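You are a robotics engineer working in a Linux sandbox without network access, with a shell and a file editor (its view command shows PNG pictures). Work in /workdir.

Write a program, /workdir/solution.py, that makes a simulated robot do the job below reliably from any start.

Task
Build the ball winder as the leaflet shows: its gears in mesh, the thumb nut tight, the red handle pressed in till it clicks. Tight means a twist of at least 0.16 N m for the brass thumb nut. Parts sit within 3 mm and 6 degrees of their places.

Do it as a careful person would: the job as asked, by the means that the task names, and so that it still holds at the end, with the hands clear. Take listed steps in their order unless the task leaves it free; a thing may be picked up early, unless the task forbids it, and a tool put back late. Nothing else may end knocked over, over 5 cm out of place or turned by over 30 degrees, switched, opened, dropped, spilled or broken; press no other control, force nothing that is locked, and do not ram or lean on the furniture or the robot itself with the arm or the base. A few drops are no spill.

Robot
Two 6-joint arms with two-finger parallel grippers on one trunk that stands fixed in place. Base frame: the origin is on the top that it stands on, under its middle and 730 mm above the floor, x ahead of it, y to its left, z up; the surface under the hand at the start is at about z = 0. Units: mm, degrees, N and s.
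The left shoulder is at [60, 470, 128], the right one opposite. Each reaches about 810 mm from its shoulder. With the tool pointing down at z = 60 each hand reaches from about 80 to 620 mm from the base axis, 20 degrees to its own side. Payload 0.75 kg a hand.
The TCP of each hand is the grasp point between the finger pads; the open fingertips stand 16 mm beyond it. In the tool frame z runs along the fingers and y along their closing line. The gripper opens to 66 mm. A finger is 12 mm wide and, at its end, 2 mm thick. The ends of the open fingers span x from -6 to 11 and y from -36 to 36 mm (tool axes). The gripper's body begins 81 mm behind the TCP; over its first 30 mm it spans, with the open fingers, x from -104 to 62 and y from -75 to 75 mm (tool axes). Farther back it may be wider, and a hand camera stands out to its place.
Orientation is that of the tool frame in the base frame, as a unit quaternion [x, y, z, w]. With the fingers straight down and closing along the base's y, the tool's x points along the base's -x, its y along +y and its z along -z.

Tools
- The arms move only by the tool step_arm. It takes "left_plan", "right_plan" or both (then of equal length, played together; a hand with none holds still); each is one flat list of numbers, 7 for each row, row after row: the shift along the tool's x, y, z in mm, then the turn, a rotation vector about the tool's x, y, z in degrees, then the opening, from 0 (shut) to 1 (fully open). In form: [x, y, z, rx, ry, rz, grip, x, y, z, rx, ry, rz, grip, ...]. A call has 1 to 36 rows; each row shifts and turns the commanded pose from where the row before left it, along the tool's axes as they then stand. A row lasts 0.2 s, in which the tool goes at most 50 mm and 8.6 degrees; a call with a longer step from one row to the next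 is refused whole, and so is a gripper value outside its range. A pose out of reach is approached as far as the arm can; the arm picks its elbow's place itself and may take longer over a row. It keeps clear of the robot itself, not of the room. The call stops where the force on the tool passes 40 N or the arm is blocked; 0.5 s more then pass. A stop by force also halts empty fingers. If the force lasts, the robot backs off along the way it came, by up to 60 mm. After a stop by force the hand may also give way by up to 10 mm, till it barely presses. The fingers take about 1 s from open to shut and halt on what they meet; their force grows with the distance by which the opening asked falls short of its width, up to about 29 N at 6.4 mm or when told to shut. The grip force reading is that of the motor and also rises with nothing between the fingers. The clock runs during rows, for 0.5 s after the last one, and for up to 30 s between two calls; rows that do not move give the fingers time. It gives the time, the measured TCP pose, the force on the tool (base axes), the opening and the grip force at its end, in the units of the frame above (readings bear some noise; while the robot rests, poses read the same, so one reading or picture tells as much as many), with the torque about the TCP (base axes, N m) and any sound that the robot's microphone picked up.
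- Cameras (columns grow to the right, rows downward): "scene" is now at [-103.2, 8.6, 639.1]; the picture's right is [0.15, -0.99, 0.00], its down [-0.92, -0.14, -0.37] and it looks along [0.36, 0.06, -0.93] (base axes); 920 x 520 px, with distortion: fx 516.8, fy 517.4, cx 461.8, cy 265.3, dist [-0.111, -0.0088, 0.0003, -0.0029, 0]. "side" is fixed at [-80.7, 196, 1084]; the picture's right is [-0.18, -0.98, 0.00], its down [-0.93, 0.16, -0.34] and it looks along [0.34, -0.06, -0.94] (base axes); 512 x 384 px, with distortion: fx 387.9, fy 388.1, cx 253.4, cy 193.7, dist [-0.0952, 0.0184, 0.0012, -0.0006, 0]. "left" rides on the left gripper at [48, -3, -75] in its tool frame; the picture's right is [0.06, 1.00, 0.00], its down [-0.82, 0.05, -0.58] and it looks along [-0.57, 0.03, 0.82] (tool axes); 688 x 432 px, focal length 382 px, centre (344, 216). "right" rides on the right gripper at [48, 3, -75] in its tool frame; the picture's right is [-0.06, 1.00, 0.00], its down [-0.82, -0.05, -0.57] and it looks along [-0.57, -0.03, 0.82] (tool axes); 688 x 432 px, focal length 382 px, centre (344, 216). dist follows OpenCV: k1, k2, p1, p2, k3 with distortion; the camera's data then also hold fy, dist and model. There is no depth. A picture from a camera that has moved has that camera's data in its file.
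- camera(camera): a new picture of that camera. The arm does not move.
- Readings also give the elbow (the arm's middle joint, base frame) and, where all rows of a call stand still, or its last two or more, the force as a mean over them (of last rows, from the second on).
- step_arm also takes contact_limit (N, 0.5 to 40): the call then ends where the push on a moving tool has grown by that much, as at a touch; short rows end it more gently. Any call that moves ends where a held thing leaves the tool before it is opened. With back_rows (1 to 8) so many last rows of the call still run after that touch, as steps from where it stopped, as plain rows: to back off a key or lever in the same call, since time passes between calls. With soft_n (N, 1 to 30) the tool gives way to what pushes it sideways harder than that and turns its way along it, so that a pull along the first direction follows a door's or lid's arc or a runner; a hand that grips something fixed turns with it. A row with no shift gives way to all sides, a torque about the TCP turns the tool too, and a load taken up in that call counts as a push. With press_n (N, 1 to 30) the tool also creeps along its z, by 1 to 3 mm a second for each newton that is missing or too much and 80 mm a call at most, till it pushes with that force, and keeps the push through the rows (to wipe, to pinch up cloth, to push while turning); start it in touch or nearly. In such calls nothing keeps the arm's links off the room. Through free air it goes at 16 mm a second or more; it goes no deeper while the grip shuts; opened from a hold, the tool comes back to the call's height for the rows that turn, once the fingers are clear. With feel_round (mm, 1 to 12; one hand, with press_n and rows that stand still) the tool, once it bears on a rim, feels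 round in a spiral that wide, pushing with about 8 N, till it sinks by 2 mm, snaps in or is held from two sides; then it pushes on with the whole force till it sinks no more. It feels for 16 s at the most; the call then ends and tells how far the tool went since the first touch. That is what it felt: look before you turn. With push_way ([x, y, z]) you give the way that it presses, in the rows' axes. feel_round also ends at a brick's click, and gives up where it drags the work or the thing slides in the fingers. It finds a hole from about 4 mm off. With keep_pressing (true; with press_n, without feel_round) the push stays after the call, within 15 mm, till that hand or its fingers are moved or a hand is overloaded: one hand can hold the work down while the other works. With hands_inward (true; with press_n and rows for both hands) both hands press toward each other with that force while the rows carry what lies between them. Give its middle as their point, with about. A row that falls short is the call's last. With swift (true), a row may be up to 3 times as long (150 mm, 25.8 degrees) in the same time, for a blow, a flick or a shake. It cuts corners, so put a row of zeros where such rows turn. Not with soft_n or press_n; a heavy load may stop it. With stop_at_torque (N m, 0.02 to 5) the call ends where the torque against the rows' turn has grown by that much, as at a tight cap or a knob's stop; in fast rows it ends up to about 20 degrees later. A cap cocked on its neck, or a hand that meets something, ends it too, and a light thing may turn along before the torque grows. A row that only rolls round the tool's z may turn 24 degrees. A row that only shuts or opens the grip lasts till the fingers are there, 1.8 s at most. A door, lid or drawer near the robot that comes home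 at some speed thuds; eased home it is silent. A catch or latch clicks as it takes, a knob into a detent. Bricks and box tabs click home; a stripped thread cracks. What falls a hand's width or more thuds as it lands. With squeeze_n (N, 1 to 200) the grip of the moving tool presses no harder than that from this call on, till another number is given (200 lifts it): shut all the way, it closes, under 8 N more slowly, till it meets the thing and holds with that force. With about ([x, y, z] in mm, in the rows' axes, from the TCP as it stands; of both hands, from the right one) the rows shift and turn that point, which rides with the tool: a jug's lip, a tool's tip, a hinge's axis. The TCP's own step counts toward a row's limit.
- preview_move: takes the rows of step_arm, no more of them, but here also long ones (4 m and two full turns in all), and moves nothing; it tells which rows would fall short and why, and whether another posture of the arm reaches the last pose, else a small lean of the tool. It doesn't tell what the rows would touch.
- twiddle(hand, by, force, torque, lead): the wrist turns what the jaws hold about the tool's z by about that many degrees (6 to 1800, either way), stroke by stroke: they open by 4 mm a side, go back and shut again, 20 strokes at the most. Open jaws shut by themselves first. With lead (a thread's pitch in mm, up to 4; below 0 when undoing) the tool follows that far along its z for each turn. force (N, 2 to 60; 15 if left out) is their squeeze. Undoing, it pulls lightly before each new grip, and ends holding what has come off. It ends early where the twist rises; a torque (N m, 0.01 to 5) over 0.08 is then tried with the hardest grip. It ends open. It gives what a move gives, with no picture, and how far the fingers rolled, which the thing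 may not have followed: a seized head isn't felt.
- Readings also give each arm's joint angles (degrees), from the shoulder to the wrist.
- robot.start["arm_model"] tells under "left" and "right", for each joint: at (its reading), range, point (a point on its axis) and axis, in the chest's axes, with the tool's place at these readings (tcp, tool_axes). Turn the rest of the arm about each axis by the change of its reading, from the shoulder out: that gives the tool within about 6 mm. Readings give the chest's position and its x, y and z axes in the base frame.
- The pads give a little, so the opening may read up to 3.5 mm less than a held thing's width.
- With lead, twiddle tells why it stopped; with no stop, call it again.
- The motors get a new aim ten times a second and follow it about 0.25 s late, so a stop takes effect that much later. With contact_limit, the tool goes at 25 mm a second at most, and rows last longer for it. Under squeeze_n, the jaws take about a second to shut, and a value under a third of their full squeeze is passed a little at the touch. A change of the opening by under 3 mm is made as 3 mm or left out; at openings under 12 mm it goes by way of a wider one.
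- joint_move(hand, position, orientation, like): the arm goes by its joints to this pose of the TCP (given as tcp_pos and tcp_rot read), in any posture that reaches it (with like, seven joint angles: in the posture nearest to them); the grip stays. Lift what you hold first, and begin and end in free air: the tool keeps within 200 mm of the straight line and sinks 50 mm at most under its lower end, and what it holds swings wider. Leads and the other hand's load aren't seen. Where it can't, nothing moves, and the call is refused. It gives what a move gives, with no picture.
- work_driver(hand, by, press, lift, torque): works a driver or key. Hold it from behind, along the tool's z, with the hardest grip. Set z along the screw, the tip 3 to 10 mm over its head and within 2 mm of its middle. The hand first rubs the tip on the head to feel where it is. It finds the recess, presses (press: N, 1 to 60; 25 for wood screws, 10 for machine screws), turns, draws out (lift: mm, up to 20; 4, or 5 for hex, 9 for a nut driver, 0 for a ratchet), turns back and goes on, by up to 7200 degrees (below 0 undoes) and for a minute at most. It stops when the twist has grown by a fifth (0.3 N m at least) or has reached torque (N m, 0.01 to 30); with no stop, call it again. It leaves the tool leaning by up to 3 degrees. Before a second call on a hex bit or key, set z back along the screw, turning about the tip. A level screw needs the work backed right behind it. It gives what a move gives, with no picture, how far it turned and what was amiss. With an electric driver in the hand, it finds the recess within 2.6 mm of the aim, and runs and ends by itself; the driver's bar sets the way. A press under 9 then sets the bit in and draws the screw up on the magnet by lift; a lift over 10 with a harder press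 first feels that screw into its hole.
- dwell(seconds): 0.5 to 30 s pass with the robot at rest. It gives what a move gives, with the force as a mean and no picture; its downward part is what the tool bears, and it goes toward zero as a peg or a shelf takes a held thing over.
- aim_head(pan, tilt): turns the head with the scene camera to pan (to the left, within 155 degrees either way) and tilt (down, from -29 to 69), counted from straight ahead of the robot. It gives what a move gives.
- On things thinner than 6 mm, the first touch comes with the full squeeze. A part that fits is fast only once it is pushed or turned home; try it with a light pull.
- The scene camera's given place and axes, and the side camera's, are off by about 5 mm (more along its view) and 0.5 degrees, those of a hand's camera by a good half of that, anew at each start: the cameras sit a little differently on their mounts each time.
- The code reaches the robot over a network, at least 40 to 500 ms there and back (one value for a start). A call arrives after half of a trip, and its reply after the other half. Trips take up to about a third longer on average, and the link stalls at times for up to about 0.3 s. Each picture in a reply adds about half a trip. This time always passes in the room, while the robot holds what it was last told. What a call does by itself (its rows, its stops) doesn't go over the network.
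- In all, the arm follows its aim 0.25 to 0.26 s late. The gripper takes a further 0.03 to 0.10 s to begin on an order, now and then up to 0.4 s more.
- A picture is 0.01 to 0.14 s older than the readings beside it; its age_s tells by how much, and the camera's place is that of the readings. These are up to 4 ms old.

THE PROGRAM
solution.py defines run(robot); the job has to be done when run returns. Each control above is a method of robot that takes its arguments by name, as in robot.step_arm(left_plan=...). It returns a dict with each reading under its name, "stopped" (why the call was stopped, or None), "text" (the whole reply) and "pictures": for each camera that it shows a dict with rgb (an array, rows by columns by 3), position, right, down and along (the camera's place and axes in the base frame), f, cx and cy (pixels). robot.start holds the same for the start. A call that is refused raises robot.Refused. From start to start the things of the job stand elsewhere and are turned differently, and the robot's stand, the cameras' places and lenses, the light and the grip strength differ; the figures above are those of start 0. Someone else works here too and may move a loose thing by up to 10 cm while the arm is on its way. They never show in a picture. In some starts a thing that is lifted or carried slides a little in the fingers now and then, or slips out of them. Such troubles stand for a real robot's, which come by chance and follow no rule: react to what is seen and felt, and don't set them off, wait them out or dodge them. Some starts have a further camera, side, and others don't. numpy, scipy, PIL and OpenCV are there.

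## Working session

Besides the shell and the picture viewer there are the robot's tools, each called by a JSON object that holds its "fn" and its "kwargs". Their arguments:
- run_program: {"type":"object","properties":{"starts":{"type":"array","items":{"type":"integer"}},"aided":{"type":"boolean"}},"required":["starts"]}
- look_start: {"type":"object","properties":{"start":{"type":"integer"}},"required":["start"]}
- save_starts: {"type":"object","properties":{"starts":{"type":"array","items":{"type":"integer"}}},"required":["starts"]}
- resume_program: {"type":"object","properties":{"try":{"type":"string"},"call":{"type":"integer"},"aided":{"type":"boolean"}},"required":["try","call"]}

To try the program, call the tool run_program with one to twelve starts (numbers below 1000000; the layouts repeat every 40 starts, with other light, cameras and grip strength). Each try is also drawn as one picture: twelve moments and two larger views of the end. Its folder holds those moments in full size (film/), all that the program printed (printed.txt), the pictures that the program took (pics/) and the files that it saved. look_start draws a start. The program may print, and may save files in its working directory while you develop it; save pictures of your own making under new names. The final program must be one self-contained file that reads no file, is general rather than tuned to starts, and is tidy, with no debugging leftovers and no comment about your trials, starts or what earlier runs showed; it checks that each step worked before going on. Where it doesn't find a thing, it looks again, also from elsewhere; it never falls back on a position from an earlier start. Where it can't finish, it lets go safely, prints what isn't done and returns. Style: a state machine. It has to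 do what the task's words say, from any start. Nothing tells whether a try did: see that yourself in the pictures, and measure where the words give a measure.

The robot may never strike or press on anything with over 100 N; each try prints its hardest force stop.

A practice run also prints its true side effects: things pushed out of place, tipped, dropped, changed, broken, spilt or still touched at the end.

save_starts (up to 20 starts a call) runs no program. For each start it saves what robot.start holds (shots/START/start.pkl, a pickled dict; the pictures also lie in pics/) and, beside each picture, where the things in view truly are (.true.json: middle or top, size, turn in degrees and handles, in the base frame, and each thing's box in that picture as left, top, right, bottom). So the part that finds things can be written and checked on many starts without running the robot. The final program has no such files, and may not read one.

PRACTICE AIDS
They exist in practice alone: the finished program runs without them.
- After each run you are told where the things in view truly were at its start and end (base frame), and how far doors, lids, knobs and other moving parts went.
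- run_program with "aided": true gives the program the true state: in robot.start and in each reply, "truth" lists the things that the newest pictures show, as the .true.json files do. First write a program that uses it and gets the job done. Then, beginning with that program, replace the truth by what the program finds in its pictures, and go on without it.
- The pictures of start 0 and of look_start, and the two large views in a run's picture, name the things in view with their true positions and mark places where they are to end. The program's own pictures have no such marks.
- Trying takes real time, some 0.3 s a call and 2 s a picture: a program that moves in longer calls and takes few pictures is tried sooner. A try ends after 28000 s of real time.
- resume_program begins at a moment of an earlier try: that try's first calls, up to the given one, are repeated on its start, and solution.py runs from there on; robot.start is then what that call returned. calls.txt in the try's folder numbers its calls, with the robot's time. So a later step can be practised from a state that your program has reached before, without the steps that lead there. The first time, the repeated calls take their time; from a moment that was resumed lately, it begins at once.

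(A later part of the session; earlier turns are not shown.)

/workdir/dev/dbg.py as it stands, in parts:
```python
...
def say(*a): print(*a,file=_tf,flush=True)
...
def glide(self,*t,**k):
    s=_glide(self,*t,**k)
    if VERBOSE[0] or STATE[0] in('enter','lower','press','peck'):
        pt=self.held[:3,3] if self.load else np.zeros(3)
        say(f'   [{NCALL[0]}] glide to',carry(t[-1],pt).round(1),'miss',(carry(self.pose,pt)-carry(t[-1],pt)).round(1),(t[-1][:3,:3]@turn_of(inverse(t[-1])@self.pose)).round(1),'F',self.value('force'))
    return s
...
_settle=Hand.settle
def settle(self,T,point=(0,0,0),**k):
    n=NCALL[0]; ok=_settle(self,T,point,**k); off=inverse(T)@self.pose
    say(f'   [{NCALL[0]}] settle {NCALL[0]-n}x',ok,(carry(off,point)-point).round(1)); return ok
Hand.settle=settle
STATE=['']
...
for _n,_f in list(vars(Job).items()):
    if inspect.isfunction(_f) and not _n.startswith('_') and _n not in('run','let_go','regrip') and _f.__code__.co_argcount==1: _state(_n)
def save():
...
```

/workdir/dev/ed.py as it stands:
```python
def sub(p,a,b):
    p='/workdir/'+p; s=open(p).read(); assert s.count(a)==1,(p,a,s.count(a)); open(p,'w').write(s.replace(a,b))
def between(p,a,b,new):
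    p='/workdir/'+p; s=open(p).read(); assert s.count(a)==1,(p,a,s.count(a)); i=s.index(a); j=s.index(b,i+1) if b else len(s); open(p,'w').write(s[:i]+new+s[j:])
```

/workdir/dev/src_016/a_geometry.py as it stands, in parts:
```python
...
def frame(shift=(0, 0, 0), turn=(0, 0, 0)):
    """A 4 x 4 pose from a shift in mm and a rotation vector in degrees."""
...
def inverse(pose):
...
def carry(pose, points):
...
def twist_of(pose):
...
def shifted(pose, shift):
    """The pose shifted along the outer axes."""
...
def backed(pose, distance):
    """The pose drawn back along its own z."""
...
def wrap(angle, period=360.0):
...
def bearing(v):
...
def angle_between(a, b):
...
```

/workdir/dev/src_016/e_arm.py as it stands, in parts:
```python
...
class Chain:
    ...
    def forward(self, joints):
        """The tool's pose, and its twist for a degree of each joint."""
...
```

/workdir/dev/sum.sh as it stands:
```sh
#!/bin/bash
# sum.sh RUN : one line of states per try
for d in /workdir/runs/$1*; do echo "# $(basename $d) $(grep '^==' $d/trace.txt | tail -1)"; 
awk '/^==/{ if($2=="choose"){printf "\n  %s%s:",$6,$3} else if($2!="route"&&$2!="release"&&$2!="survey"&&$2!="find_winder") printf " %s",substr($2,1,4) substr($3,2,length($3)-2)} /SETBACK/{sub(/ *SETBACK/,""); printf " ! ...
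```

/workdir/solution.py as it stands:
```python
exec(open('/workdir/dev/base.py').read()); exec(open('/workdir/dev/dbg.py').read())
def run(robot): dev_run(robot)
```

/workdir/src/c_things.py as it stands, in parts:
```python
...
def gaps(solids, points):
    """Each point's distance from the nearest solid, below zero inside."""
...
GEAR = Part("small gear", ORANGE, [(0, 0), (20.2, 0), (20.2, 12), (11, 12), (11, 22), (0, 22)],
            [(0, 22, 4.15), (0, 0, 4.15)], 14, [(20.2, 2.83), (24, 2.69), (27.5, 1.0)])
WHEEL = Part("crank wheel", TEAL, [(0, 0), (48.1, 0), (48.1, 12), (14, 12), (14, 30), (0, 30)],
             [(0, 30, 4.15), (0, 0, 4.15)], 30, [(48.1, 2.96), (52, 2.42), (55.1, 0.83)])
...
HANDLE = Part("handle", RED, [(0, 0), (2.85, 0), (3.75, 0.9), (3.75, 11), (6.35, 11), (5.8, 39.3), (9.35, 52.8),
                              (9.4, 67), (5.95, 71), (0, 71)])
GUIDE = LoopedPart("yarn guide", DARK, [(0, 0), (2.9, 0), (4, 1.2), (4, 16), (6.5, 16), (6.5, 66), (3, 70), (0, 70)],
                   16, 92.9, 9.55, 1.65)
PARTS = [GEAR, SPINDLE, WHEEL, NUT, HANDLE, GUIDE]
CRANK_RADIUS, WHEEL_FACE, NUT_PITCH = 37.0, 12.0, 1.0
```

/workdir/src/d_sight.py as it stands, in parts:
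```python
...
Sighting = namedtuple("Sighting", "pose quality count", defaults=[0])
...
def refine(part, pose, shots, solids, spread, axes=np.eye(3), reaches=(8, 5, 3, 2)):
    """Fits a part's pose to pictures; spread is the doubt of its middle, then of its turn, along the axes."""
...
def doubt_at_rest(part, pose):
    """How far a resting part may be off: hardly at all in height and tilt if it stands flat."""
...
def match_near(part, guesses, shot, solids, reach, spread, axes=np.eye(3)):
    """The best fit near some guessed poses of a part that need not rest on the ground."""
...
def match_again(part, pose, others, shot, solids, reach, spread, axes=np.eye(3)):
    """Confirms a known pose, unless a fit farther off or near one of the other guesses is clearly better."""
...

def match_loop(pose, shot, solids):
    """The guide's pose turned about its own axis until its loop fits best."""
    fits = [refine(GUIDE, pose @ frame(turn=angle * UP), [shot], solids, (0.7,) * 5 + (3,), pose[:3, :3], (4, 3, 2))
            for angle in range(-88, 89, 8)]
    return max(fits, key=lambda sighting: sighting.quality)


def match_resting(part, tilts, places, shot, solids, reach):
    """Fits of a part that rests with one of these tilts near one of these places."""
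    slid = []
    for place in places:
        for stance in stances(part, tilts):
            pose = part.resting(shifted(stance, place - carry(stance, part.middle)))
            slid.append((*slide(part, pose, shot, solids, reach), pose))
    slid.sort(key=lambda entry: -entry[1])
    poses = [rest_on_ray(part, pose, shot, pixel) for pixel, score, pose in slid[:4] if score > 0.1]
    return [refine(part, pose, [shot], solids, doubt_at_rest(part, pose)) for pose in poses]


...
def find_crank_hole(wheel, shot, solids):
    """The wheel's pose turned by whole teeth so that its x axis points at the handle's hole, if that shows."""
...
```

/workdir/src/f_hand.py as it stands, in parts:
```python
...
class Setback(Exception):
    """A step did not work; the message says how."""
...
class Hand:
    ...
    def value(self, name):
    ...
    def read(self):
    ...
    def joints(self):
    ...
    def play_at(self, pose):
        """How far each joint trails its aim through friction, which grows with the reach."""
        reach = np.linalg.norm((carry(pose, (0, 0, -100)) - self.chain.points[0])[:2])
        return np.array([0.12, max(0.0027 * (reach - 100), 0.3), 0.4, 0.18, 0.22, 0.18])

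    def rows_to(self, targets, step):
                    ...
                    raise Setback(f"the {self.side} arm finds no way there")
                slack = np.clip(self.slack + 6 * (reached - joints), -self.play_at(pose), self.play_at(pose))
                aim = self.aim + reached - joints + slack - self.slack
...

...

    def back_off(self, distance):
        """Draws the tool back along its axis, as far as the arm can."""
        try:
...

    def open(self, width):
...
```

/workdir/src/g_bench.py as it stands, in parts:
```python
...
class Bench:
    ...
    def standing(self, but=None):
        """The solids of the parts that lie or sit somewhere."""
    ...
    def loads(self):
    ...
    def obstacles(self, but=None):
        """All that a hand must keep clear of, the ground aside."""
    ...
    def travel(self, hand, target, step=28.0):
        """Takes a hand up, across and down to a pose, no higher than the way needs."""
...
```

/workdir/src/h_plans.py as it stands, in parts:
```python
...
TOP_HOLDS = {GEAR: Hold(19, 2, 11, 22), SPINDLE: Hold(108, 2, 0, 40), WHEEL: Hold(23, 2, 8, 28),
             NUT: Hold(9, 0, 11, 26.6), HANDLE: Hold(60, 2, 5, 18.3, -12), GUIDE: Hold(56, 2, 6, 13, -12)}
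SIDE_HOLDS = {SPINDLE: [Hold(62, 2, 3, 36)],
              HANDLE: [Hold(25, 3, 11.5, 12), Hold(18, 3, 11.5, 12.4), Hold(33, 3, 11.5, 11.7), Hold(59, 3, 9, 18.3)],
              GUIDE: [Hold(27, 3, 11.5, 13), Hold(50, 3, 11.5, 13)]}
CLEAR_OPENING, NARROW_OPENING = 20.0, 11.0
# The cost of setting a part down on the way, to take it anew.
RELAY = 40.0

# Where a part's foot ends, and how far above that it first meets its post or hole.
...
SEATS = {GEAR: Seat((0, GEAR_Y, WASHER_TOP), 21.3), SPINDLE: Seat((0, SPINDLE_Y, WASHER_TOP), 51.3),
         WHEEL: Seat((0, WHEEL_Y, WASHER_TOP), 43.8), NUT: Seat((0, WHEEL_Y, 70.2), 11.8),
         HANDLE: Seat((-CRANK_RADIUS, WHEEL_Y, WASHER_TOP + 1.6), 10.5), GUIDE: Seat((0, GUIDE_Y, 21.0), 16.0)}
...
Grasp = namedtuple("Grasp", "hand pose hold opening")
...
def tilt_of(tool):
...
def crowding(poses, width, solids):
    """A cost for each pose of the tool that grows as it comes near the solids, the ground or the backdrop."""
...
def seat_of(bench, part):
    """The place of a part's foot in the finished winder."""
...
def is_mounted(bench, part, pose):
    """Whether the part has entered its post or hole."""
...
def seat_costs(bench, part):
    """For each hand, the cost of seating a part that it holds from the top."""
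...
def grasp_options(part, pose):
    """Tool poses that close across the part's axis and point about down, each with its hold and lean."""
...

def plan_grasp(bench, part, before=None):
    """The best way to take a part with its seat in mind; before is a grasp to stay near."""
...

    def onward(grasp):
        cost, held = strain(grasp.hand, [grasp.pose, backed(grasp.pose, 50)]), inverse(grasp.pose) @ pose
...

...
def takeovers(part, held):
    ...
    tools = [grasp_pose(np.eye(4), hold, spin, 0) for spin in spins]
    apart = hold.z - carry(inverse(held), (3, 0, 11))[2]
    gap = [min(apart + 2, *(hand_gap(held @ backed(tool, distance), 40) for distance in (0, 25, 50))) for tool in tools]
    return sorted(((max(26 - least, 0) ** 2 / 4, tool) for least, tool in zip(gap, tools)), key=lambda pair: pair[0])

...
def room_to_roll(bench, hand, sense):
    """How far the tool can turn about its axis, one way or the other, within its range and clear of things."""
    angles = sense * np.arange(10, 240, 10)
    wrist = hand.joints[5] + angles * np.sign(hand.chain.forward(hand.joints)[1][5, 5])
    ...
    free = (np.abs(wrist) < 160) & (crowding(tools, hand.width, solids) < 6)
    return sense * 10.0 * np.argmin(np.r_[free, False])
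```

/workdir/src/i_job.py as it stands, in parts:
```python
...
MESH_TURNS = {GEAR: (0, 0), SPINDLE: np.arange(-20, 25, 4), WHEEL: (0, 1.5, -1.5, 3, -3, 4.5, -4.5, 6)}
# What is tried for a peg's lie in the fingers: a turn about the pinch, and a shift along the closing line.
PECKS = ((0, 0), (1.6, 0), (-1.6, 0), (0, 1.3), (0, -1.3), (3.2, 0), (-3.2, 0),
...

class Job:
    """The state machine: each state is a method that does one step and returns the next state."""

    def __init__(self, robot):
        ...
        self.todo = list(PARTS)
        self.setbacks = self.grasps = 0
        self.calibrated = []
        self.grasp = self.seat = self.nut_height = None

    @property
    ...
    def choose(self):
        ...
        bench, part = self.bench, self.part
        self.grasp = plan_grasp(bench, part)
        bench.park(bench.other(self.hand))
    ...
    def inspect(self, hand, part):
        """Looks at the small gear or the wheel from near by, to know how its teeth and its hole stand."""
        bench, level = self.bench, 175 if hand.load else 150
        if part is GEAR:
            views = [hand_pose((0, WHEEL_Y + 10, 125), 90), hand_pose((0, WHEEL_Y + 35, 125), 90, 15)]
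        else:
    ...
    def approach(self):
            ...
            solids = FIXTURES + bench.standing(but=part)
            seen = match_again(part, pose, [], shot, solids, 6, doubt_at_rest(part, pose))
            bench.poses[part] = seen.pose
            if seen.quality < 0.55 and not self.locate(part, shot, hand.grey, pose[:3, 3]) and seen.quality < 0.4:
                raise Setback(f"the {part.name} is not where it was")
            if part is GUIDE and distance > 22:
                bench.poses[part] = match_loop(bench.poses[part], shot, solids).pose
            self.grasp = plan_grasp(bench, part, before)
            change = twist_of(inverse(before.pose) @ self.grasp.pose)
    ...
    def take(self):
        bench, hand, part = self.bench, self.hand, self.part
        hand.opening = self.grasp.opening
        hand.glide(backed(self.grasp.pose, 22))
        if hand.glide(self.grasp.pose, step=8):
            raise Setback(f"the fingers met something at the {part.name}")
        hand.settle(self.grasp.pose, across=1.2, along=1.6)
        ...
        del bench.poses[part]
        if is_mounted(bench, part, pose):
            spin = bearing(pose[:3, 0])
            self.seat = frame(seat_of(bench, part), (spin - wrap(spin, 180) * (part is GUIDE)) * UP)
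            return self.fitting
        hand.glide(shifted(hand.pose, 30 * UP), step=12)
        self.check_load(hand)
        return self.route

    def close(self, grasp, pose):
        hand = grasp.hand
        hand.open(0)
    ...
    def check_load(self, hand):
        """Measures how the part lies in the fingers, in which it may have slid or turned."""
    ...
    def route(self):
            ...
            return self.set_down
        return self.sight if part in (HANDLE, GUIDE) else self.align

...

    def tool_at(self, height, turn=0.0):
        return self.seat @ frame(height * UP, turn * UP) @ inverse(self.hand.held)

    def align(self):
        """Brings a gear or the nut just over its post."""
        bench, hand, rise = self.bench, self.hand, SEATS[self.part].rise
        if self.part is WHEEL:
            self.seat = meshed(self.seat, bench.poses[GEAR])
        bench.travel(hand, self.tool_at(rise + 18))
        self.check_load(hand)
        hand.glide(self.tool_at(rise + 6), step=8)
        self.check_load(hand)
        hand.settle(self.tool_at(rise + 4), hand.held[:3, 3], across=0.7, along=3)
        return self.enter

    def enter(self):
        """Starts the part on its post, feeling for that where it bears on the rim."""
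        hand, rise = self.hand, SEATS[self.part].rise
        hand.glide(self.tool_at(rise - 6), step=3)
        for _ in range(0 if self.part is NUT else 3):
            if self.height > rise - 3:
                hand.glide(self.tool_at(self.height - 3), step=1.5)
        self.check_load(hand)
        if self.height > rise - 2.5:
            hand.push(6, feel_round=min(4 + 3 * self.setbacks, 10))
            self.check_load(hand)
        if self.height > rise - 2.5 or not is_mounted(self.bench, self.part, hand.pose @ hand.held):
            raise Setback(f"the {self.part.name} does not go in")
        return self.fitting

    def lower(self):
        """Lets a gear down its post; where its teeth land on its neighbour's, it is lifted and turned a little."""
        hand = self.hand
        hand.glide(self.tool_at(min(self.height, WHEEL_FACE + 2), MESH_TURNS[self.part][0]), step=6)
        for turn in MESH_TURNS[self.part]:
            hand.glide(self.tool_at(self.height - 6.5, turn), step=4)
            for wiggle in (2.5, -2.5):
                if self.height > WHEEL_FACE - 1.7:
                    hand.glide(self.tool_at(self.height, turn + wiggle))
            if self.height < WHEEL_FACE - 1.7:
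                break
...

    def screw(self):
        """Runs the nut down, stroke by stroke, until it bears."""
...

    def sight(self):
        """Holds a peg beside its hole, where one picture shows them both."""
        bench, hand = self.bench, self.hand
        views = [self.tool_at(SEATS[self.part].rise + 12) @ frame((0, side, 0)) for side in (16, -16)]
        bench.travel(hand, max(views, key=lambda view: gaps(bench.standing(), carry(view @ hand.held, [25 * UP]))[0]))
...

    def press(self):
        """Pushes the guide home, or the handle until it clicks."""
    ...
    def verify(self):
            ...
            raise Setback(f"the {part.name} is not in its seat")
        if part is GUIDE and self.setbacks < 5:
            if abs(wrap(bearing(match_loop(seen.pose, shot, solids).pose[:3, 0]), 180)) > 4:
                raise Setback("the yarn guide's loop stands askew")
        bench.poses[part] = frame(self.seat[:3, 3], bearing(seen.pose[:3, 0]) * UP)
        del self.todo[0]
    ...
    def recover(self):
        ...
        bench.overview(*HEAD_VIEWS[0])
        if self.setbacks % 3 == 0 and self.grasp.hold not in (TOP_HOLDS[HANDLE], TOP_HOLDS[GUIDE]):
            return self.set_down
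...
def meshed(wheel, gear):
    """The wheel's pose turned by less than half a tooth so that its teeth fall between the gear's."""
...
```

```bash
cd /workdir; cat > /tmp/e2.py <<'EOF'
exec(open('/workdir/dev/ed.py').read())
P='src/f_hand.py'
sub(P,'np.array([0.12, max(0.0027 * (reach - 100), 0.3), 0.4, 0.18, 0.22, 0.18])','np.array([0.08, 0.2 + 0.0019 * reach, 0.38, 0.08, 0.15, 0.08])')
sub(P,'self.slack + 6 * (reached - joints)','self.slack + 10 * (reached - joints)')
between(P,'    def settle(','    def back_off(','''    def settle(self, target, across, along, tries=5):
        """Corrects the tool until it is this near its target, across and along its axis, or is held up."""
        lag = 0.0
        for _ in range(tries):
            x, y, z, *turn = twist_of(inverse(target) @ self.pose)
            lag -= z
            if np.hypot(x, y) < across and abs(z) < along and np.linalg.norm(turn) < 1.0:
                return
            if (lag > 8 and lag > -z + 1) or self.glide(target, step=10):
                return

''')
P='src/d_sight.py'
between(P,'def match_loop(','def match_resting(','''def match_loop(pose, shot, solids):
    """The upright guide's pose with its loop square to the kit, unless the loop clearly fits better turned."""
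    square = pose @ frame(turn=-wrap(bearing(pose[:3, 0]), 180) * UP)
    fits = {angle: refine(GUIDE, square @ frame(turn=angle * UP), [shot], solids, (0.7,) * 5 + (3,), reaches=(4, 3, 2))
            for angle in range(-88, 89, 8)}
    best = max(fits.values(), key=lambda sighting: sighting.quality)
    near = max(fits[angle].quality for angle in (-8, 0, 8))
    return best if best.quality > near + 0.05 else Sighting(square, near)


''')
P='src/h_plans.py'
sub(P,'''CLEAR_OPENING, NARROW_OPENING = 20.0, 11.0
''','''CLEAR_OPENING, NARROW_OPENING = 20.0, 11.0
# How much wider than a part the fingers come down, how far off its middle, and the cost of that.
STRADDLES = ((CLEAR_OPENING, 0, 0), (NARROW_OPENING, 0, 4.5), (NARROW_OPENING, 3, 10), (NARROW_OPENING, -3, 10))
''')
between(P,'def plan_grasp(','    def onward(','''def apart(a, b):
    """How unlike two poses are, a degree counting as a millimetre."""
    return np.linalg.norm(twist_of(inverse(a) @ b))


def plan_grasp(bench, part, failed=(), before=None):
    """The best way to take a part with its seat in mind, unlike the failed grasps and like the one before."""
    pose, solids, seating = bench.poses[part], bench.obstacles(but=part), seat_costs(bench, part)
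    options = []
    for middle, hold, lean in grasp_options(part, pose):
        for room, side, cost in STRADDLES:
            tool = middle @ frame((0, side, 0))
            cost += crowding([tool, backed(tool, 25)], hold.width + room, solids).max() + tilt_of(tool) ** 2 / 60
            cost += abs(lean) / 4 if hold is TOP_HOLDS[part] else SIDE_HOLDS[part].index(hold)
            cost += sum(max(16 - apart(grasp.pose, tool), 0) for grasp in failed)
            for hand in bench.hands:
                change = 0 if before is None else apart(before.pose, tool) / 4 + 20 * (hand is not before.hand)
                options.append((cost + change, Grasp(hand, tool, hold, hold.width + room)))

''')
sub(P,'''    apart = hold.z - carry(inverse(held), (3, 0, 11))[2]
    gap = [min(apart + 2,''','''    between = hold.z - carry(inverse(held), (3, 0, 11))[2]
    gap = [min(between + 2,''')
between(P,'    angles = sense * np.arange(10, 240, 10)','    return sense * 10.0','''    angles = sense * np.arange(0, 240, 10)
    wrist = hand.joints[5] + angles * np.sign(hand.chain.forward(hand.joints)[1][5, 5])
    solids = [solid for solid in bench.obstacles() if gaps([solid], carry(hand.pose, [20 * UP]))[0] > 15]
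    costs = crowding([hand.pose @ frame(turn=angle * UP) for angle in angles], hand.width, solids)
    free = ((np.abs(wrist) < 160) & (costs < max(6, costs[0] + 1.5)))[1:]
''')
P='src/i_job.py'
between(P,"# What is tried for a peg's lie","\n\nclass Job:",'''# Where a part's foot may truly be, round the place at which it seems to be.
MISSES = np.mgrid[-6:6.1:0.5, -6:6.1:0.5, :1].reshape(3, -1).T
''')
sub(P,'''        self.setbacks = self.grasps = 0
        self.calibrated = []
        self.grasp = self.seat = self.nut_height = None
''','''        self.setbacks = self.grasps = self.lag = 0
        self.calibrated, self.failed = [], []
        self.grasp = self.seat = self.nut_height = None
''')
sub(P,'self.grasp = plan_grasp(bench, part)','self.grasp = plan_grasp(bench, part, self.failed)')
sub(P,'self.grasp = plan_grasp(bench, part, before)','self.grasp = plan_grasp(bench, part, self.failed, before)')
sub(P,'''        bench, level = self.bench, 175 if hand.load else 150
''','''        bench, level = self.bench, 175 if hand.load else 150
        hand.opening = 0.0 if hand.load else FULL_OPENING
''')
sub(P,'''            seen = match_again(part, pose, [], shot, solids, 6, doubt_at_rest(part, pose))
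''','''            seen = match_again(part.body, pose, [], shot, solids, 6, doubt_at_rest(part, pose))
''')
sub(P,'''            if part is GUIDE and distance > 22:
''','''            if part is GUIDE and distance > 22 and bench.poses[part][2, 2] > 0.95:
''')
sub(P,'''        hand.opening = self.grasp.opening
        hand.glide(backed(self.grasp.pose, 22))
''','''        hand.opening = self.grasp.opening
        self.failed.append(self.grasp)
        hand.glide(backed(self.grasp.pose, 22))
''')
sub(P,'''        if is_mounted(bench, part, pose):
            spin =''','''        if is_mounted(bench, part, pose):
            self.failed.pop()
            spin =''')
sub(P,'''        self.check_load(hand)
        return self.route

    def close(''','''        self.check_load(hand)
        self.failed.pop()
        return self.route

    def close(''')
between(P,'    def tool_at(','    def screw(','''    def tool_at(self, height, turn=0.0):
        return self.seat @ frame(height * UP, turn * UP) @ inverse(self.hand.held)

    def move_to(self, height, turn=0.0, step=4.0):
        """Sends the part to a height over its seat. The arm is soft: the more it lags, the harder it presses."""
        self.hand.glide(self.tool_at(height, turn), step=step)
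        self.lag += self.height - height

    def sink(self, height, turn=0.0):
        """Lowers the part in small steps to a height, unless it is held up before."""
        while self.height > height and self.lag < 4.5:
            self.move_to(self.height - 3, turn, 1.5)

    def hover(self, height, turn=0.0):
        """Takes the push off the part and brings it to a height."""
        self.move_to(height + max(self.lag, 0), turn, 7)
        self.lag = 0

    def align(self):
        """Brings a gear or the nut over its post."""
        bench, hand, rise = self.bench, self.hand, SEATS[self.part].rise
        if self.part is WHEEL:
            self.seat = meshed(self.seat, bench.poses[GEAR])
        bench.travel(hand, self.tool_at(rise + 22))
        self.check_load(hand)
        hand.glide(self.tool_at(rise + 12), step=8)
        self.check_load(hand)
        return self.enter

    def sight(self):
        """Holds a peg beside its hole, where one picture shows them both."""
        bench, hand = self.bench, self.hand
        for height in (12, 9):
            views = [self.tool_at(SEATS[self.part].rise + height) @ frame((0, side, 0)) for side in (16, -16)]
            view = max(views, key=lambda view: gaps(bench.standing(), carry(view @ hand.held, [25 * UP]))[0])
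            bench.travel(hand, shifted(view, 6 * UP))
            hand.glide(view, step=8)
            shot = self.check_load(hand)
            if self.part is GUIDE or self.follow_hole(shot):
                return self.enter
        self.inspect(hand, WHEEL)
        raise Setback("the handle's hole is not where it was")

    def follow_hole(self, shot):
        """Keeps the handle's seat on its hole, which turns with the wheel; tells whether that shows near by."""
        bench = self.bench
        pose, solids = bench.poses[WHEEL], bench.standing(but=WHEEL) + bench.loads()
        guesses = [pose @ frame(turn=angle * UP) for angle in (0, -4, 4)]
        seen = find_crank_hole(match_near(WHEEL, guesses, shot, solids, 2, (1, 1, 0.5, 0.5, 0.5, 4)).pose, shot, solids)
        if seen.quality > 0:
            bench.poses[WHEEL] = seen.pose
            self.seat[:3, 3] = seat_of(bench, HANDLE)
        return seen.quality > 0 and angle_between(seen.pose[:3, 0], pose[:3, 0]) < 18

    def enter(self):
        """Starts the part on its post or in its hole by light touches, each at the likeliest place that is left."""
        hand, part, held, rise = self.hand, self.part, self.hand.held, SEATS[self.part].rise
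        odds = np.exp(-np.linalg.norm(MISSES @ held[:2, :3].T / (1.6, 1.1), axis=1))
        self.bench.heard, self.lag = "", 0
        for _ in range(6 + 3 * self.setbacks):
            hand.held = held @ frame(MISSES[np.argmax(odds)])
            self.hover(rise + 7)
            self.sink(rise - 4.5)
            if self.height < rise - 3 or not hand.holds:
                break
            touched = (inverse(self.seat) @ hand.pose @ held)[:3, 3] * (1, 1, 0)
            odds *= 1 - 0.9 * np.exp(-(np.linalg.norm(MISSES + touched, axis=1) / 1.7) ** 4)
            self.hover(rise + 10)
        if part not in PEGS:
            self.check_load(hand)
        if not hand.holds or self.height > rise - 2 or not is_mounted(self.bench, part, hand.pose @ hand.held):
            hand.held = held
            raise Setback(f"the {part.name} does not go in")
        return self.fitting

    def lower(self):
        """Lets a gear down its post; where its teeth land on its neighbour's, it is lifted and turned a little."""
        self.lag = 0
        for turn in MESH_TURNS[self.part]:
            self.hover(min(self.height, WHEEL_FACE + 2), turn)
            self.sink(3, turn)
            for wiggle in (2.5, -2.5):
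                if self.height > MESHED_BELOW:
                    self.move_to(self.height, turn + wiggle)
                    self.sink(3, turn + wiggle)
            if self.height < MESHED_BELOW:
                break
            self.hover(WHEEL_FACE + 3, turn)
        else:
            raise Setback(f"the {self.part.name} does not mesh")
        if self.height > 0:
            self.move_to(-1, turn)
        self.check_load(self.hand)
        if self.height > 4:
            raise Setback(f"the {self.part.name} does not go down its post")
        return self.release

''')
between(P,'    def sight(self):\n        """Holds a peg beside its hole, where one picture shows them both."""\n        bench, hand = self.bench, self.hand\n        views','    def press(','')
sub(P,"# Where a part's foot may truly be","MESHED_BELOW = 6.5\n# Where a part's foot may truly be")
sub(P,'return self.sight if part in (HANDLE, GUIDE) else','return self.sight if part in PEGS else')
between(P,'        if part is GUIDE and self.setbacks < 5:','        bench.poses[part] = frame(self.seat','''        if part is GUIDE and self.setbacks < 5 and abs(match_loop(seen.pose, shot, solids).pose[1, 0]) > 0.1:
            raise Setback("the yarn guide's loop stands askew")
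''')
sub(P,'''        self.setbacks = self.grasps = 0
        if part in''','''        self.setbacks, self.grasps, self.failed = 0, 0, []
        if part in''')
sub(P,'self.grasp.hold not in (TOP_HOLDS[HANDLE], TOP_HOLDS[GUIDE]):','not (part in PEGS and self.grasp.hold is TOP_HOLDS[part]):')
sub('src/c_things.py','CRANK_RADIUS, WHEEL_FACE','PEGS = [HANDLE, GUIDE]\nCRANK_RADIUS, WHEEL_FACE')
between('dev/dbg.py','def settle(self,T,','Hand.settle=settle','''def settle(self,T,**k):
    n=NCALL[0]; _settle(self,T,**k)
    say(f'   [{NCALL[0]}] settle {NCALL[0]-n}x',twist_of(inverse(T)@self.pose)[:3].round(1),'F',self.value('force'))
''')
sub('dev/dbg.py',"not in('run','let_go','regrip')","not in('run','let_go','regrip')")
EOF
python /tmp/e2.py; grep -n "settle(" src/*.py; sed -n '/def press/,/def release/p' src/i_job.py; timeout 500 python dev/t_plan.py "[7,10,15,17,18,21,22,27,32,36]"
```

```text
src/f_hand.py:171:    def settle(self, target, across, along, tries=5):
src/i_job.py:166:                hand.settle(backed(before.pose, distance), across=2, along=4, tries=2)
src/i_job.py:189:        hand.settle(self.grasp.pose, across=1.2, along=1.6)
src/i_job.py:257:            taker.settle(backed(pose @ seen_as, distance), across=2, along=4, tries=2)
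src/i_job.py:263:        taker.settle(pose @ seen_as, across=1.0, along=2)
src/i_job.py:278:        hand.settle(shifted(tool, -UP), across=3, along=2, tries=2)
src/i_job.py:421:        hand.settle(shifted(tool, -0.5 * UP), across=1.3, along=2, tries=4)
    def press(self):
        """Pushes the guide home, or the handle until it clicks."""
        hand, part = self.hand, self.part
        hand.glide(self.tool_at(0), step=4)
        for force in (10, 16, 22, 28, 30):
            if self.clicked or (part is GUIDE and force > 10 and self.height < 1):
                break
            hand.push(force, 8, push_way=(-hand.pose[2, :3]).tolist())
        hand.push(1, 6)
        if self.height > 4 and not (part is HANDLE and self.clicked):
            raise Setback(f"the {part.name} does not go home")
        if part is HANDLE and not self.clicked and self.setbacks < 5:
            self.let_go()
            raise Setback("the handle did not click")
        return self.release

    def release(self):
 7 0.72 0.67 0.73 0.87 0.79 0.99 g1 |l t0 c0 s0 |l t0 c0 s0 |r t0 c0 s0 |r t0 c0 s0 |l t12 c6 narrow z18 meet51/53 s5 |l t12 c0 s22 8s
10 0.79 0.74 0.82 0.44 0.90 0.81 g0 |l t0 c0 s1 |l t0 c0 s2 |r t0 c0 s0 |l t0 c1 sinf RELAY |r t0 c10 z33 meet38/53 s9 |l t12 c0 s23 7s
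15 0.65 0.68 0.73 0.46 0.85 0.91 g1 |l t0 c0 s0 |l t0 c0 s0 |r t8 c0 s0 | there is no way to grasp the thumb nut |l t19 c24 z18 meet43/42 s5 |l t12 c0 s22 8s
17 0.71 0.70 0.79 0.90 0.77 0.93 g1 |l t0 c0 s0 |l t0 c0 s0 |r t0 c0 s0 |r t0 c0 s0 |l t15 c74 narrow z33 meet43/52 s4 |l t12 c0 s22 8s
18 0.58 0.69 0.80 0.87 0.76 0.94 g0 |r t0 c0 s8 |l t0 c0 s0 |r t0 c0 s0 |r t0 c0 s0 |l t12 c5 z59 RELAY |l t12 c0 s22 10s
21 0.68 0.68 0.79 0.46 0.84 0.92 g1 |l t0 c0 s0 |l t0 c0 s0 |r t0 c0 s0 |r t0 c1 s0 |l t0 c0 z33 meet42/53 s5 |l t12 c0 s22 9s
22 0.70 0.75 0.72 0.68 0.90 1.00 g1 |l t0 c0 s1 |l t0 c0 s2 |r t0 c0 s0 |l t8 c2 s13 |l t12 c13 z33 meet46/55 s4 |l t12 c0 s22 6s
27 0.68 0.70 0.77 0.49 0.88 0.85 g1 |l t0 c0 s0 |l t0 c0 s0 |r t0 c0 s0 |l t0 c0 s5 |l t0 c1 z25 meet43/53 s6 |l t12 c0 s22 9s
32 0.60 0.67 0.74 0.90 0.86 0.87 g1 |l t6 c2 s5 |l t0 c0 s0 |r t9 c0 s0 |l t0 c0 s3 |l t0 c4 z59 RELAY |l t12 c0 s22 10s
36 0.72 0.75 0.80 0.72 0.85 0.76 g1 |l t0 c0 s0 |l t0 c0 s0 |r t0 c0 s0 |l t0 c1 s3 |l t0 c1 narrow z25 meet38/55 s6 |l t12 c0 s22 15s
```

```bash
cd /workdir; python - <<'EOF'
exec(open('/workdir/dev/ed.py').read())
sub('src/f_hand.py','if (lag > 8 and lag > -z + 1) or self.glide','if lag > 8 or self.glide')
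sub('dev/dbg.py',"'press','peck')","'press')")
EOF
sed -n '/def enter/,/def lower/p' src/i_job.py | head -5; grep -n "inspect.isfunction" dev/dbg.py
```

```text
    def enter(self):
        """Starts the part on its post or in its hole by light touches, each at the likeliest place that is left."""
        hand, part, held, rise = self.hand, self.part, self.hand.held, SEATS[self.part].rise
        odds = np.exp(-np.linalg.norm(MISSES @ held[:2, :3].T / (1.6, 1.1), axis=1))
        self.bench.heard, self.lag = "", 0
101:    if inspect.isfunction(_f) and not _n.startswith('_') and _n not in('run','let_go','regrip') and _f.__code__.co_argcount==1: _state(_n)
```

{"fn": "run_program", "kwargs": {"starts": [7,15,17,18,22,32]}}

```text
start 7: the program ran to its end; ended at 553 s after 272 calls; force stops 0; side effects: none; picture: runs/018_start7/film.png
truly, at the start (base frame, mm): small gear middle [272.0, 138.0, 20.0], turned -132.0 degrees; yarn spindle middle [117.0, 314.0, 67.0], turned 12.0 degrees; crank wheel middle [277.0, -138.0, 24.0], turned 85.0 degrees; yarn guide middle [250.0, 270.0, 63.0], turned -90.0 degrees; brass thumb nut middle [238.0, -7.0, 16.0], turned -45.0 degrees; crank handle middle [284.0, 223.0, 17.0], turned -86.0 degrees; ball winder leaflet middle [467.0, 259.0, 133.0], turned -80.0 degrees; red jumper middle [466.0, -107.0, 24.0], its own corners (two of the hem, then the upper outer ends) [[479.0, -11.0, 5.0], [554.0, -193.0, 3.0], [491.0, -150.0, 8.0], [411.0, -112.0, 3.0]], the middle of its top edge [532.0, -83.0, 1.0], 20% lying open; winder project board middle [190.0, 20.0, 14.0], turned -90.0 degrees; ball winder base middle [145.0, 25.0, 49.0], turned -90.0 degrees
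truly, at the end (base frame, mm): small gear middle [145.0, 28.0, 50.0], turned -109.0 degrees; yarn spindle middle [145.0, 70.0, 96.0], turned 30.0 degrees; crank wheel middle [144.0, -50.0, 54.0], turned 67.0 degrees; yarn guide middle [146.0, 145.0, 73.0], turned -90.0 degrees; brass thumb nut middle [144.0, -49.0, 77.0], turned -21.0 degrees; crank handle middle [158.0, -16.0, 76.0], turned -21.0 degrees; ball winder leaflet middle [467.0, 259.0, 133.0], turned -80.0 degrees
The ball winder is built.

start 15: the program ran to its end; ended at 707 s after 432 calls; force stops 0; side effects: none; picture: runs/018_start15/film.png
truly, at the start (base frame, mm): small gear middle [297.0, 111.0, 20.0], turned -28.0 degrees; yarn spindle middle [95.0, 311.0, 67.0], turned -118.0 degrees; crank wheel middle [65.0, -220.0, 23.0], turned -54.0 degrees; yarn guide middle [250.0, 270.0, 63.0], turned -90.0 degrees; brass thumb nut middle [312.0, -164.0, 12.0], turned -82.0 degrees; crank handle middle [288.0, 234.0, 17.0], turned -2.0 degrees; winder project board middle [190.0, 20.0, 14.0], turned -90.0 degrees; ball winder base middle [145.0, 25.0, 49.0], turned -90.0 degrees; red jumper middle [466.0, -107.0, 24.0], its own corners (two of the hem, then the upper outer ends) [[479.0, -11.0, 5.0], [554.0, -193.0, 3.0], [491.0, -150.0, 8.0], [411.0, -112.0, 3.0]], the middle of its top edge [532.0, -83.0, 1.0], 20% lying open; ball winder leaflet middle [480.0, 297.0, 133.0], turned -95.0 degrees
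truly, at the end (base frame, mm): small gear middle [144.0, 30.0, 50.0], turned -1.0 degrees; yarn spindle middle [144.0, 72.0, 96.0], turned -84.0 degrees; crank wheel middle [144.0, -47.0, 54.0], turned -114.0 degrees; yarn guide middle [144.0, 147.0, 73.0], turned -90.0 degrees; brass thumb nut middle [144.0, -48.0, 77.0], turned 120.0 degrees; crank handle middle [129.0, -81.0, 76.0], turned 6.0 degrees; ball winder leaflet middle [480.0, 297.0, 133.0], turned -95.0 degrees
Setback: the crank wheel does not show in the fingers.
Setback: the crank wheel does not show in the fingers.
Setback: the crank wheel does not show in the fingers.
Setback: the thumb nut does not go in.
Setback: the left arm was stopped: stopped in row 7 (left hand): the held thing left the tool; the commanded pose is now the measured one.
Setback: the handle does not go in.
The ball winder is built.

start 17: the program ran to its end; ended at 700 s after 328 calls; force stops 1, the hardest at 40 N; side effects: none; picture: runs/018_start17/film.png
truly, at the start (base frame, mm): small gear middle [283.0, 94.0, 20.0], turned 158.0 degrees; yarn spindle middle [93.0, 290.0, 67.0], turned 116.0 degrees; crank wheel middle [196.0, -218.0, 24.0], turned -149.0 degrees; yarn guide middle [250.0, 270.0, 63.0], turned -90.0 degrees; brass thumb nut middle [265.0, -100.0, 16.0], turned -99.0 degrees; crank handle middle [219.0, 222.0, 17.0], turned -92.0 degrees; red jumper middle [466.0, -107.0, 24.0], its own corners (two of the hem, then the upper outer ends) [[479.0, -11.0, 5.0], [554.0, -193.0, 3.0], [491.0, -150.0, 8.0], [411.0, -112.0, 3.0]], the middle of its top edge [532.0, -83.0, 1.0], 20% lying open; winder project board middle [190.0, 20.0, 14.0], turned -90.0 degrees; ball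 winder base middle [145.0, 25.0, 49.0], turned -90.0 degrees; ball winder leaflet middle [488.0, 249.0, 133.0], turned -96.0 degrees
truly, at the end (base frame, mm): small gear middle [146.0, 27.0, 50.0], turned 171.0 degrees; yarn spindle middle [146.0, 69.0, 96.0], turned 133.0 degrees; crank wheel middle [144.0, -50.0, 54.0], turned -159.0 degrees; yarn guide middle [148.0, 144.0, 73.0], turned 96.0 degrees; brass thumb nut middle [144.0, -50.0, 77.0], turned -115.0 degrees; crank handle middle [110.0, -64.0, 76.0], turned 13.0 degrees; ball winder leaflet middle [488.0, 249.0, 133.0], turned -96.0 degrees
Setback: the yarn guide's loop stands askew.
Setback: the yarn guide is not where it was.
The ball winder is built.

start 18: the program ran to its end; ended at 684 s after 338 calls; force stops 0; side effects: none; picture: runs/018_start18/film.png
truly, at the start (base frame, mm): small gear middle [315.0, -38.0, 18.0], turned 2.0 degrees; yarn spindle middle [76.0, 309.0, 67.0], turned 63.0 degrees; crank wheel middle [178.0, -208.0, 24.0], turned -11.0 degrees; yarn guide middle [250.0, 270.0, 63.0], turned -90.0 degrees; brass thumb nut middle [278.0, -162.0, 16.0], turned -76.0 degrees; crank handle middle [272.0, 189.0, 17.0], turned 111.0 degrees; winder project board middle [190.0, 20.0, 14.0], turned -90.0 degrees; ball winder base middle [145.0, 25.0, 49.0], turned -90.0 degrees; red jumper middle [466.0, -107.0, 24.0], its own corners (two of the hem, then the upper outer ends) [[479.0, -11.0, 5.0], [554.0, -193.0, 3.0], [491.0, -150.0, 8.0], [411.0, -112.0, 3.0]], the middle of its top edge [532.0, -83.0, 1.0], 20% lying open; ball winder leaflet middle [512.0, 253.0, 133.0], turned -92.0 degrees
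truly, at the end (base frame, mm): small gear middle [145.0, 28.0, 50.0], turned 177.0 degrees; yarn spindle middle [145.0, 70.0, 96.0], turned 91.0 degrees; crank wheel middle [144.0, -49.0, 54.0], turned -29.0 degrees; yarn guide middle [146.0, 145.0, 73.0], turned -90.0 degrees; brass thumb nut middle [144.0, -49.0, 77.0], turned -89.0 degrees; crank handle middle [176.0, -67.0, 76.0], turned -126.0 degrees; ball winder leaflet middle [512.0, 253.0, 133.0], turned -92.0 degrees
Setback: the fingers missed the small gear.
The ball winder is built.

start 22: the program ran to its end; ended at 431 s after 265 calls; force stops 0; side effects: none; picture: runs/018_start22/film.png
truly, at the start (base frame, mm): small gear middle [287.0, 69.0, 20.0], turned 160.0 degrees; yarn spindle middle [98.0, 234.0, 67.0], turned 32.0 degrees; crank wheel middle [295.0, -110.0, 24.0], turned 94.0 degrees; yarn guide middle [250.0, 220.0, 63.0], turned -90.0 degrees; brass thumb nut middle [315.0, 161.0, 9.0], turned -87.0 degrees; crank handle middle [211.0, 240.0, 17.0], turned 131.0 degrees; red jumper middle [466.0, -157.0, 24.0], its own corners (two of the hem, then the upper outer ends) [[479.0, -61.0, 5.0], [554.0, -243.0, 3.0], [491.0, -200.0, 8.0], [411.0, -162.0, 3.0]], the middle of its top edge [532.0, -133.0, 1.0], 20% lying open; winder project board middle [190.0, -30.0, 14.0], turned -90.0 degrees; ball winder leaflet middle [487.0, 186.0, 133.0], turned -90.0 degrees; ball winder base middle [145.0, -25.0, 49.0], turned -90.0 degrees
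truly, at the end (base frame, mm): small gear middle [145.0, -22.0, 50.0], turned 177.0 degrees; yarn spindle middle [145.0, 21.0, 96.0], turned 53.0 degrees; crank wheel middle [145.0, -99.0, 54.0], turned 116.0 degrees; yarn guide middle [250.0, 220.0, 63.0], turned -90.0 degrees; brass thumb nut middle [322.0, 60.0, 13.0], turned 33.0 degrees; crank handle middle [211.0, 240.0, 17.0], turned 131.0 degrees; ball winder leaflet middle [488.0, 186.0, 133.0], turned -90.0 degrees; red jumper middle [466.0, -157.0, 24.0], its own corners (two of the hem, then the upper outer ends) [[479.0, -61.0, 5.0], [554.0, -243.0, 3.0], [491.0, -200.0, 8.0], [411.0, -162.0, 3.0]], the middle of its top edge [532.0, -133.0, 1.0], 20% lying open
Setback: the crank wheel does not show in the fingers.
Setback: the crank wheel does not show in the fingers.
Setback: the crank wheel does not show in the fingers.
Setback: the left arm was stopped: stopped in row 8 (left hand): the held thing left the tool; the commanded pose is now the measured one.
Setback: there is no way to grasp the thumb nut.
Setback: there is no way to grasp the thumb nut.
Setback: there is no way to grasp the thumb nut.
Setback: there is no way to grasp the thumb nut.
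Setback: there is no way to grasp the thumb nut.
Setback: there is no way to grasp the thumb nut.
Setback: there is no way to grasp the thumb nut.
Setback: there is no way to grasp the thumb nut.
Setback: there is no way to grasp the thumb nut.
Not done: thumb nut, handle, yarn guide

start 32: the program ran to its end; ended at 674 s after 422 calls; force stops 0; side effects: none; picture: runs/018_start32/film.png
truly, at the start (base frame, mm): small gear middle [310.0, 132.0, 19.0], turned -11.0 degrees; yarn spindle middle [122.0, 297.0, 67.0], turned 47.0 degrees; crank wheel middle [70.0, -191.0, 23.0], turned 90.0 degrees; yarn guide middle [250.0, 270.0, 63.0], turned -90.0 degrees; brass thumb nut middle [239.0, 113.0, 16.0], turned -90.0 degrees; crank handle middle [222.0, 210.0, 17.0], turned 171.0 degrees; ball winder leaflet middle [505.0, 233.0, 133.0], turned -103.0 degrees; winder project board middle [190.0, 20.0, 14.0], turned -90.0 degrees; ball winder base middle [145.0, 25.0, 49.0], turned -90.0 degrees; red jumper middle [466.0, -107.0, 24.0], its own corners (two of the hem, then the upper outer ends) [[479.0, -11.0, 5.0], [554.0, -193.0, 3.0], [491.0, -150.0, 8.0], [411.0, -112.0, 3.0]], the middle of its top edge [532.0, -83.0, 1.0], 20% lying open
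truly, at the end (base frame, mm): small gear middle [145.0, 29.0, 50.0], turned 134.0 degrees; yarn spindle middle [146.0, 72.0, 96.0], turned 76.0 degrees; crank wheel middle [145.0, -48.0, 54.0], turned 39.0 degrees; yarn guide middle [146.0, 147.0, 73.0], turned -90.0 degrees; brass thumb nut middle [145.0, -48.0, 77.0], turned -87.0 degrees; crank handle middle [173.0, -25.0, 76.0], turned 105.0 degrees; ball winder leaflet middle [505.0, 233.0, 133.0], turned -103.0 degrees
Setback: the thumb nut does not run down.
The ball winder is built.
```

```bash
cd /workdir; dev/sum.sh 018 | cut -c1-330
```

```text
# 018_start15 == finish [431] t=701.2 real=936  left

  small[7]: appr14~~ take18~ alig24 ente28 lowe34 veri43
  spindle[46]: appr46 take50 alig56 ente60 lowe66 veri94
  crank[97]: appr104 take108 alig113 !! the crank wheel does not show in the fingers!! reco115 !! the crank wheel does not show in the fingers!! reco118 !! the crank wheel does not show in the fingers!! reco121 set_123 sear131
  crank[133]: appr133 take138 alig145 ente149 lowe154 veri162
  thumb[165]: appr165
  thumb[168]: appr168 take172 alig178 ente183 !! the thumb nut does not go in!! reco190 sear194
  thumb[198]: appr198 take202 scre206~~~~~ tigh268 veri275
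  handle[280]: appr280 take284~ hand290 !! the left arm was stopped: stopped in row 7 (left hand): the held thing left the tool; the commanded pose is now the measured one!! reco291 sear295
  handle[297]: appr297 take301 hand309 sigh326 ente329 !! the handle does not go in!! reco388 sigh391 ente394 pres398 <snap> veri404
  yarn[407]: appr407 take412 sigh417 ente420 pres425 veri430 fini431
# 018_start17 == finish [327] t=694.1 real=905  left

  small[7]: appr14 take18~ alig26 ente30 lowe35 veri46
  spindle[49]: appr49 take53 alig59 ente63 lowe70 veri79
  crank[82]: appr89 take93 alig100 ente104 lowe111 veri120
  thumb[123]: appr123 take128 alig134 ente138 scre145~ tigh207 veri211~
  handle[216]: appr216 take222 hand230 sigh252 ente255 pres261 <snap> veri268
  yarn[271]: appr271 take275 sigh280 ente283 pres287 veri292 !! the yarn guide's loop stands askew!! reco293 sear297
  yarn[299]: appr299
  yarn[302]: appr302 !! the yarn guide is not where it was!! reco304 sear308
  yarn[310]: appr310 take315 pres321 veri326 fini327
# 018_start18 == finish [337] t=677.8 real=846  left

  small[7]: appr14 take18 !! the fingers missed the small gear!! reco22 sear27
  small[29]: appr29 take33 alig38 ente43 lowe48 veri57
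  spindle[60]: appr67 take71 alig76 ente80 lowe86 veri107
  crank[110]: appr110 take114 alig119 ente123 lowe129 veri138
  thumb[141]: appr141 take145~ alig152 ente156 scre161~~~ tigh242 veri246~
  handle[251]: appr251 take256 set_261
  handle[269]: appr269 take273 hand279~~ sigh298 ente301 pres305 <snap> veri310
  yarn[313]: appr313 take318 sigh324 ente327 pres331 veri336 fini337
# 018_start22 == give_up [262] t=424.3 real=511 thumb nut left

  small[7]: appr14~ take18~ alig23 ente27 lowe33 veri43
  spindle[46]: appr46 take50 alig55 ente59 lowe65 veri75
  crank[78]: appr85~~ take89~ alig97 !! the crank wheel does not show in the fingers!! reco99 !! the crank wheel does not show in the fingers!! reco102 alig105 ente109 !! the crank wheel does not show in the fingers!! reco153 set_155 sear162
  crank[164]: appr165 take169~ alig174 ente178 lowe184 veri193
  thumb[196]: appr196 take201 alig206 <thud / stopped in row 8 (left hand): the held thing left the tool; the commanded pose is now the measured one> !! the left arm was stopped: stopped in row 8 (left hand): the held thing left the tool; the commanded pose is now the measured one!! reco207 sear212
  thumb[214]: !! there is no way to grasp the thumb nut!! reco214 sear218
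  thumb[220]: !! there is no way to grasp the thumb nut!! reco220 sear224
  thumb[226]: !! there is no way to grasp the thumb nut!! reco226 sear230
  thumb[232]: !! there is no way to grasp the thumb nut!! reco232 sear236
  thumb[238]: !! there is no way to grasp the thumb nut!! reco238 sear242
  thumb[244]: !! there is no way to grasp the thumb nut!! reco244 sear248
  thumb[250]: !! there is no way to grasp the thumb nut!! reco250 sear254
  thumb[256]: !! there is no way to grasp the thumb nut!! reco256 sear260
  thumb[262]: !! there is no way to grasp the thumb nut!! give262
# 018_start32 == finish [421] t=669.3 real=859  left

  small[7]: appr14 take18 alig24 ente29 lowe36 veri44
  spindle[47]: appr47 take51 alig58 ente62 lowe68 veri88
  crank[91]: appr98 take102 alig107 ente111 lowe116 veri124
  thumb[127]: appr127 take131 alig136 ente140 scre146~~~~~~~~ !! the thumb nut does not run down!! reco261 sear266
  thumb[270]: appr270 take274 scre280~ tigh329 veri333
  handle[338]: appr338 take342 set_347
  handle[353]: appr353 take357 hand365 sigh382 ente385 pres389 <snap> veri395
  yarn[398]: appr398 take402 sigh407 ente410 pres415 veri420 fini421
# 018_start7 == finish [271] t=547.6 real=717  left

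  small[7]: appr14 take18 alig23 ente27 lowe33 veri43
  spindle[46]: appr46 take50 alig55 ente59 lowe65 veri74
  crank[77]: appr84 take88~ alig93 ente97 lowe102 veri112
  thumb[115]: appr115 take119 alig125 ente129 scre136 tigh191 veri195
  handle[202]: appr202
  handle[207]: appr207 take211 hand216 sigh231 ente234 pres240 <snap> veri245
  yarn[248]: appr248 take252 sigh257 ente260 pres265 veri270 fini271
```

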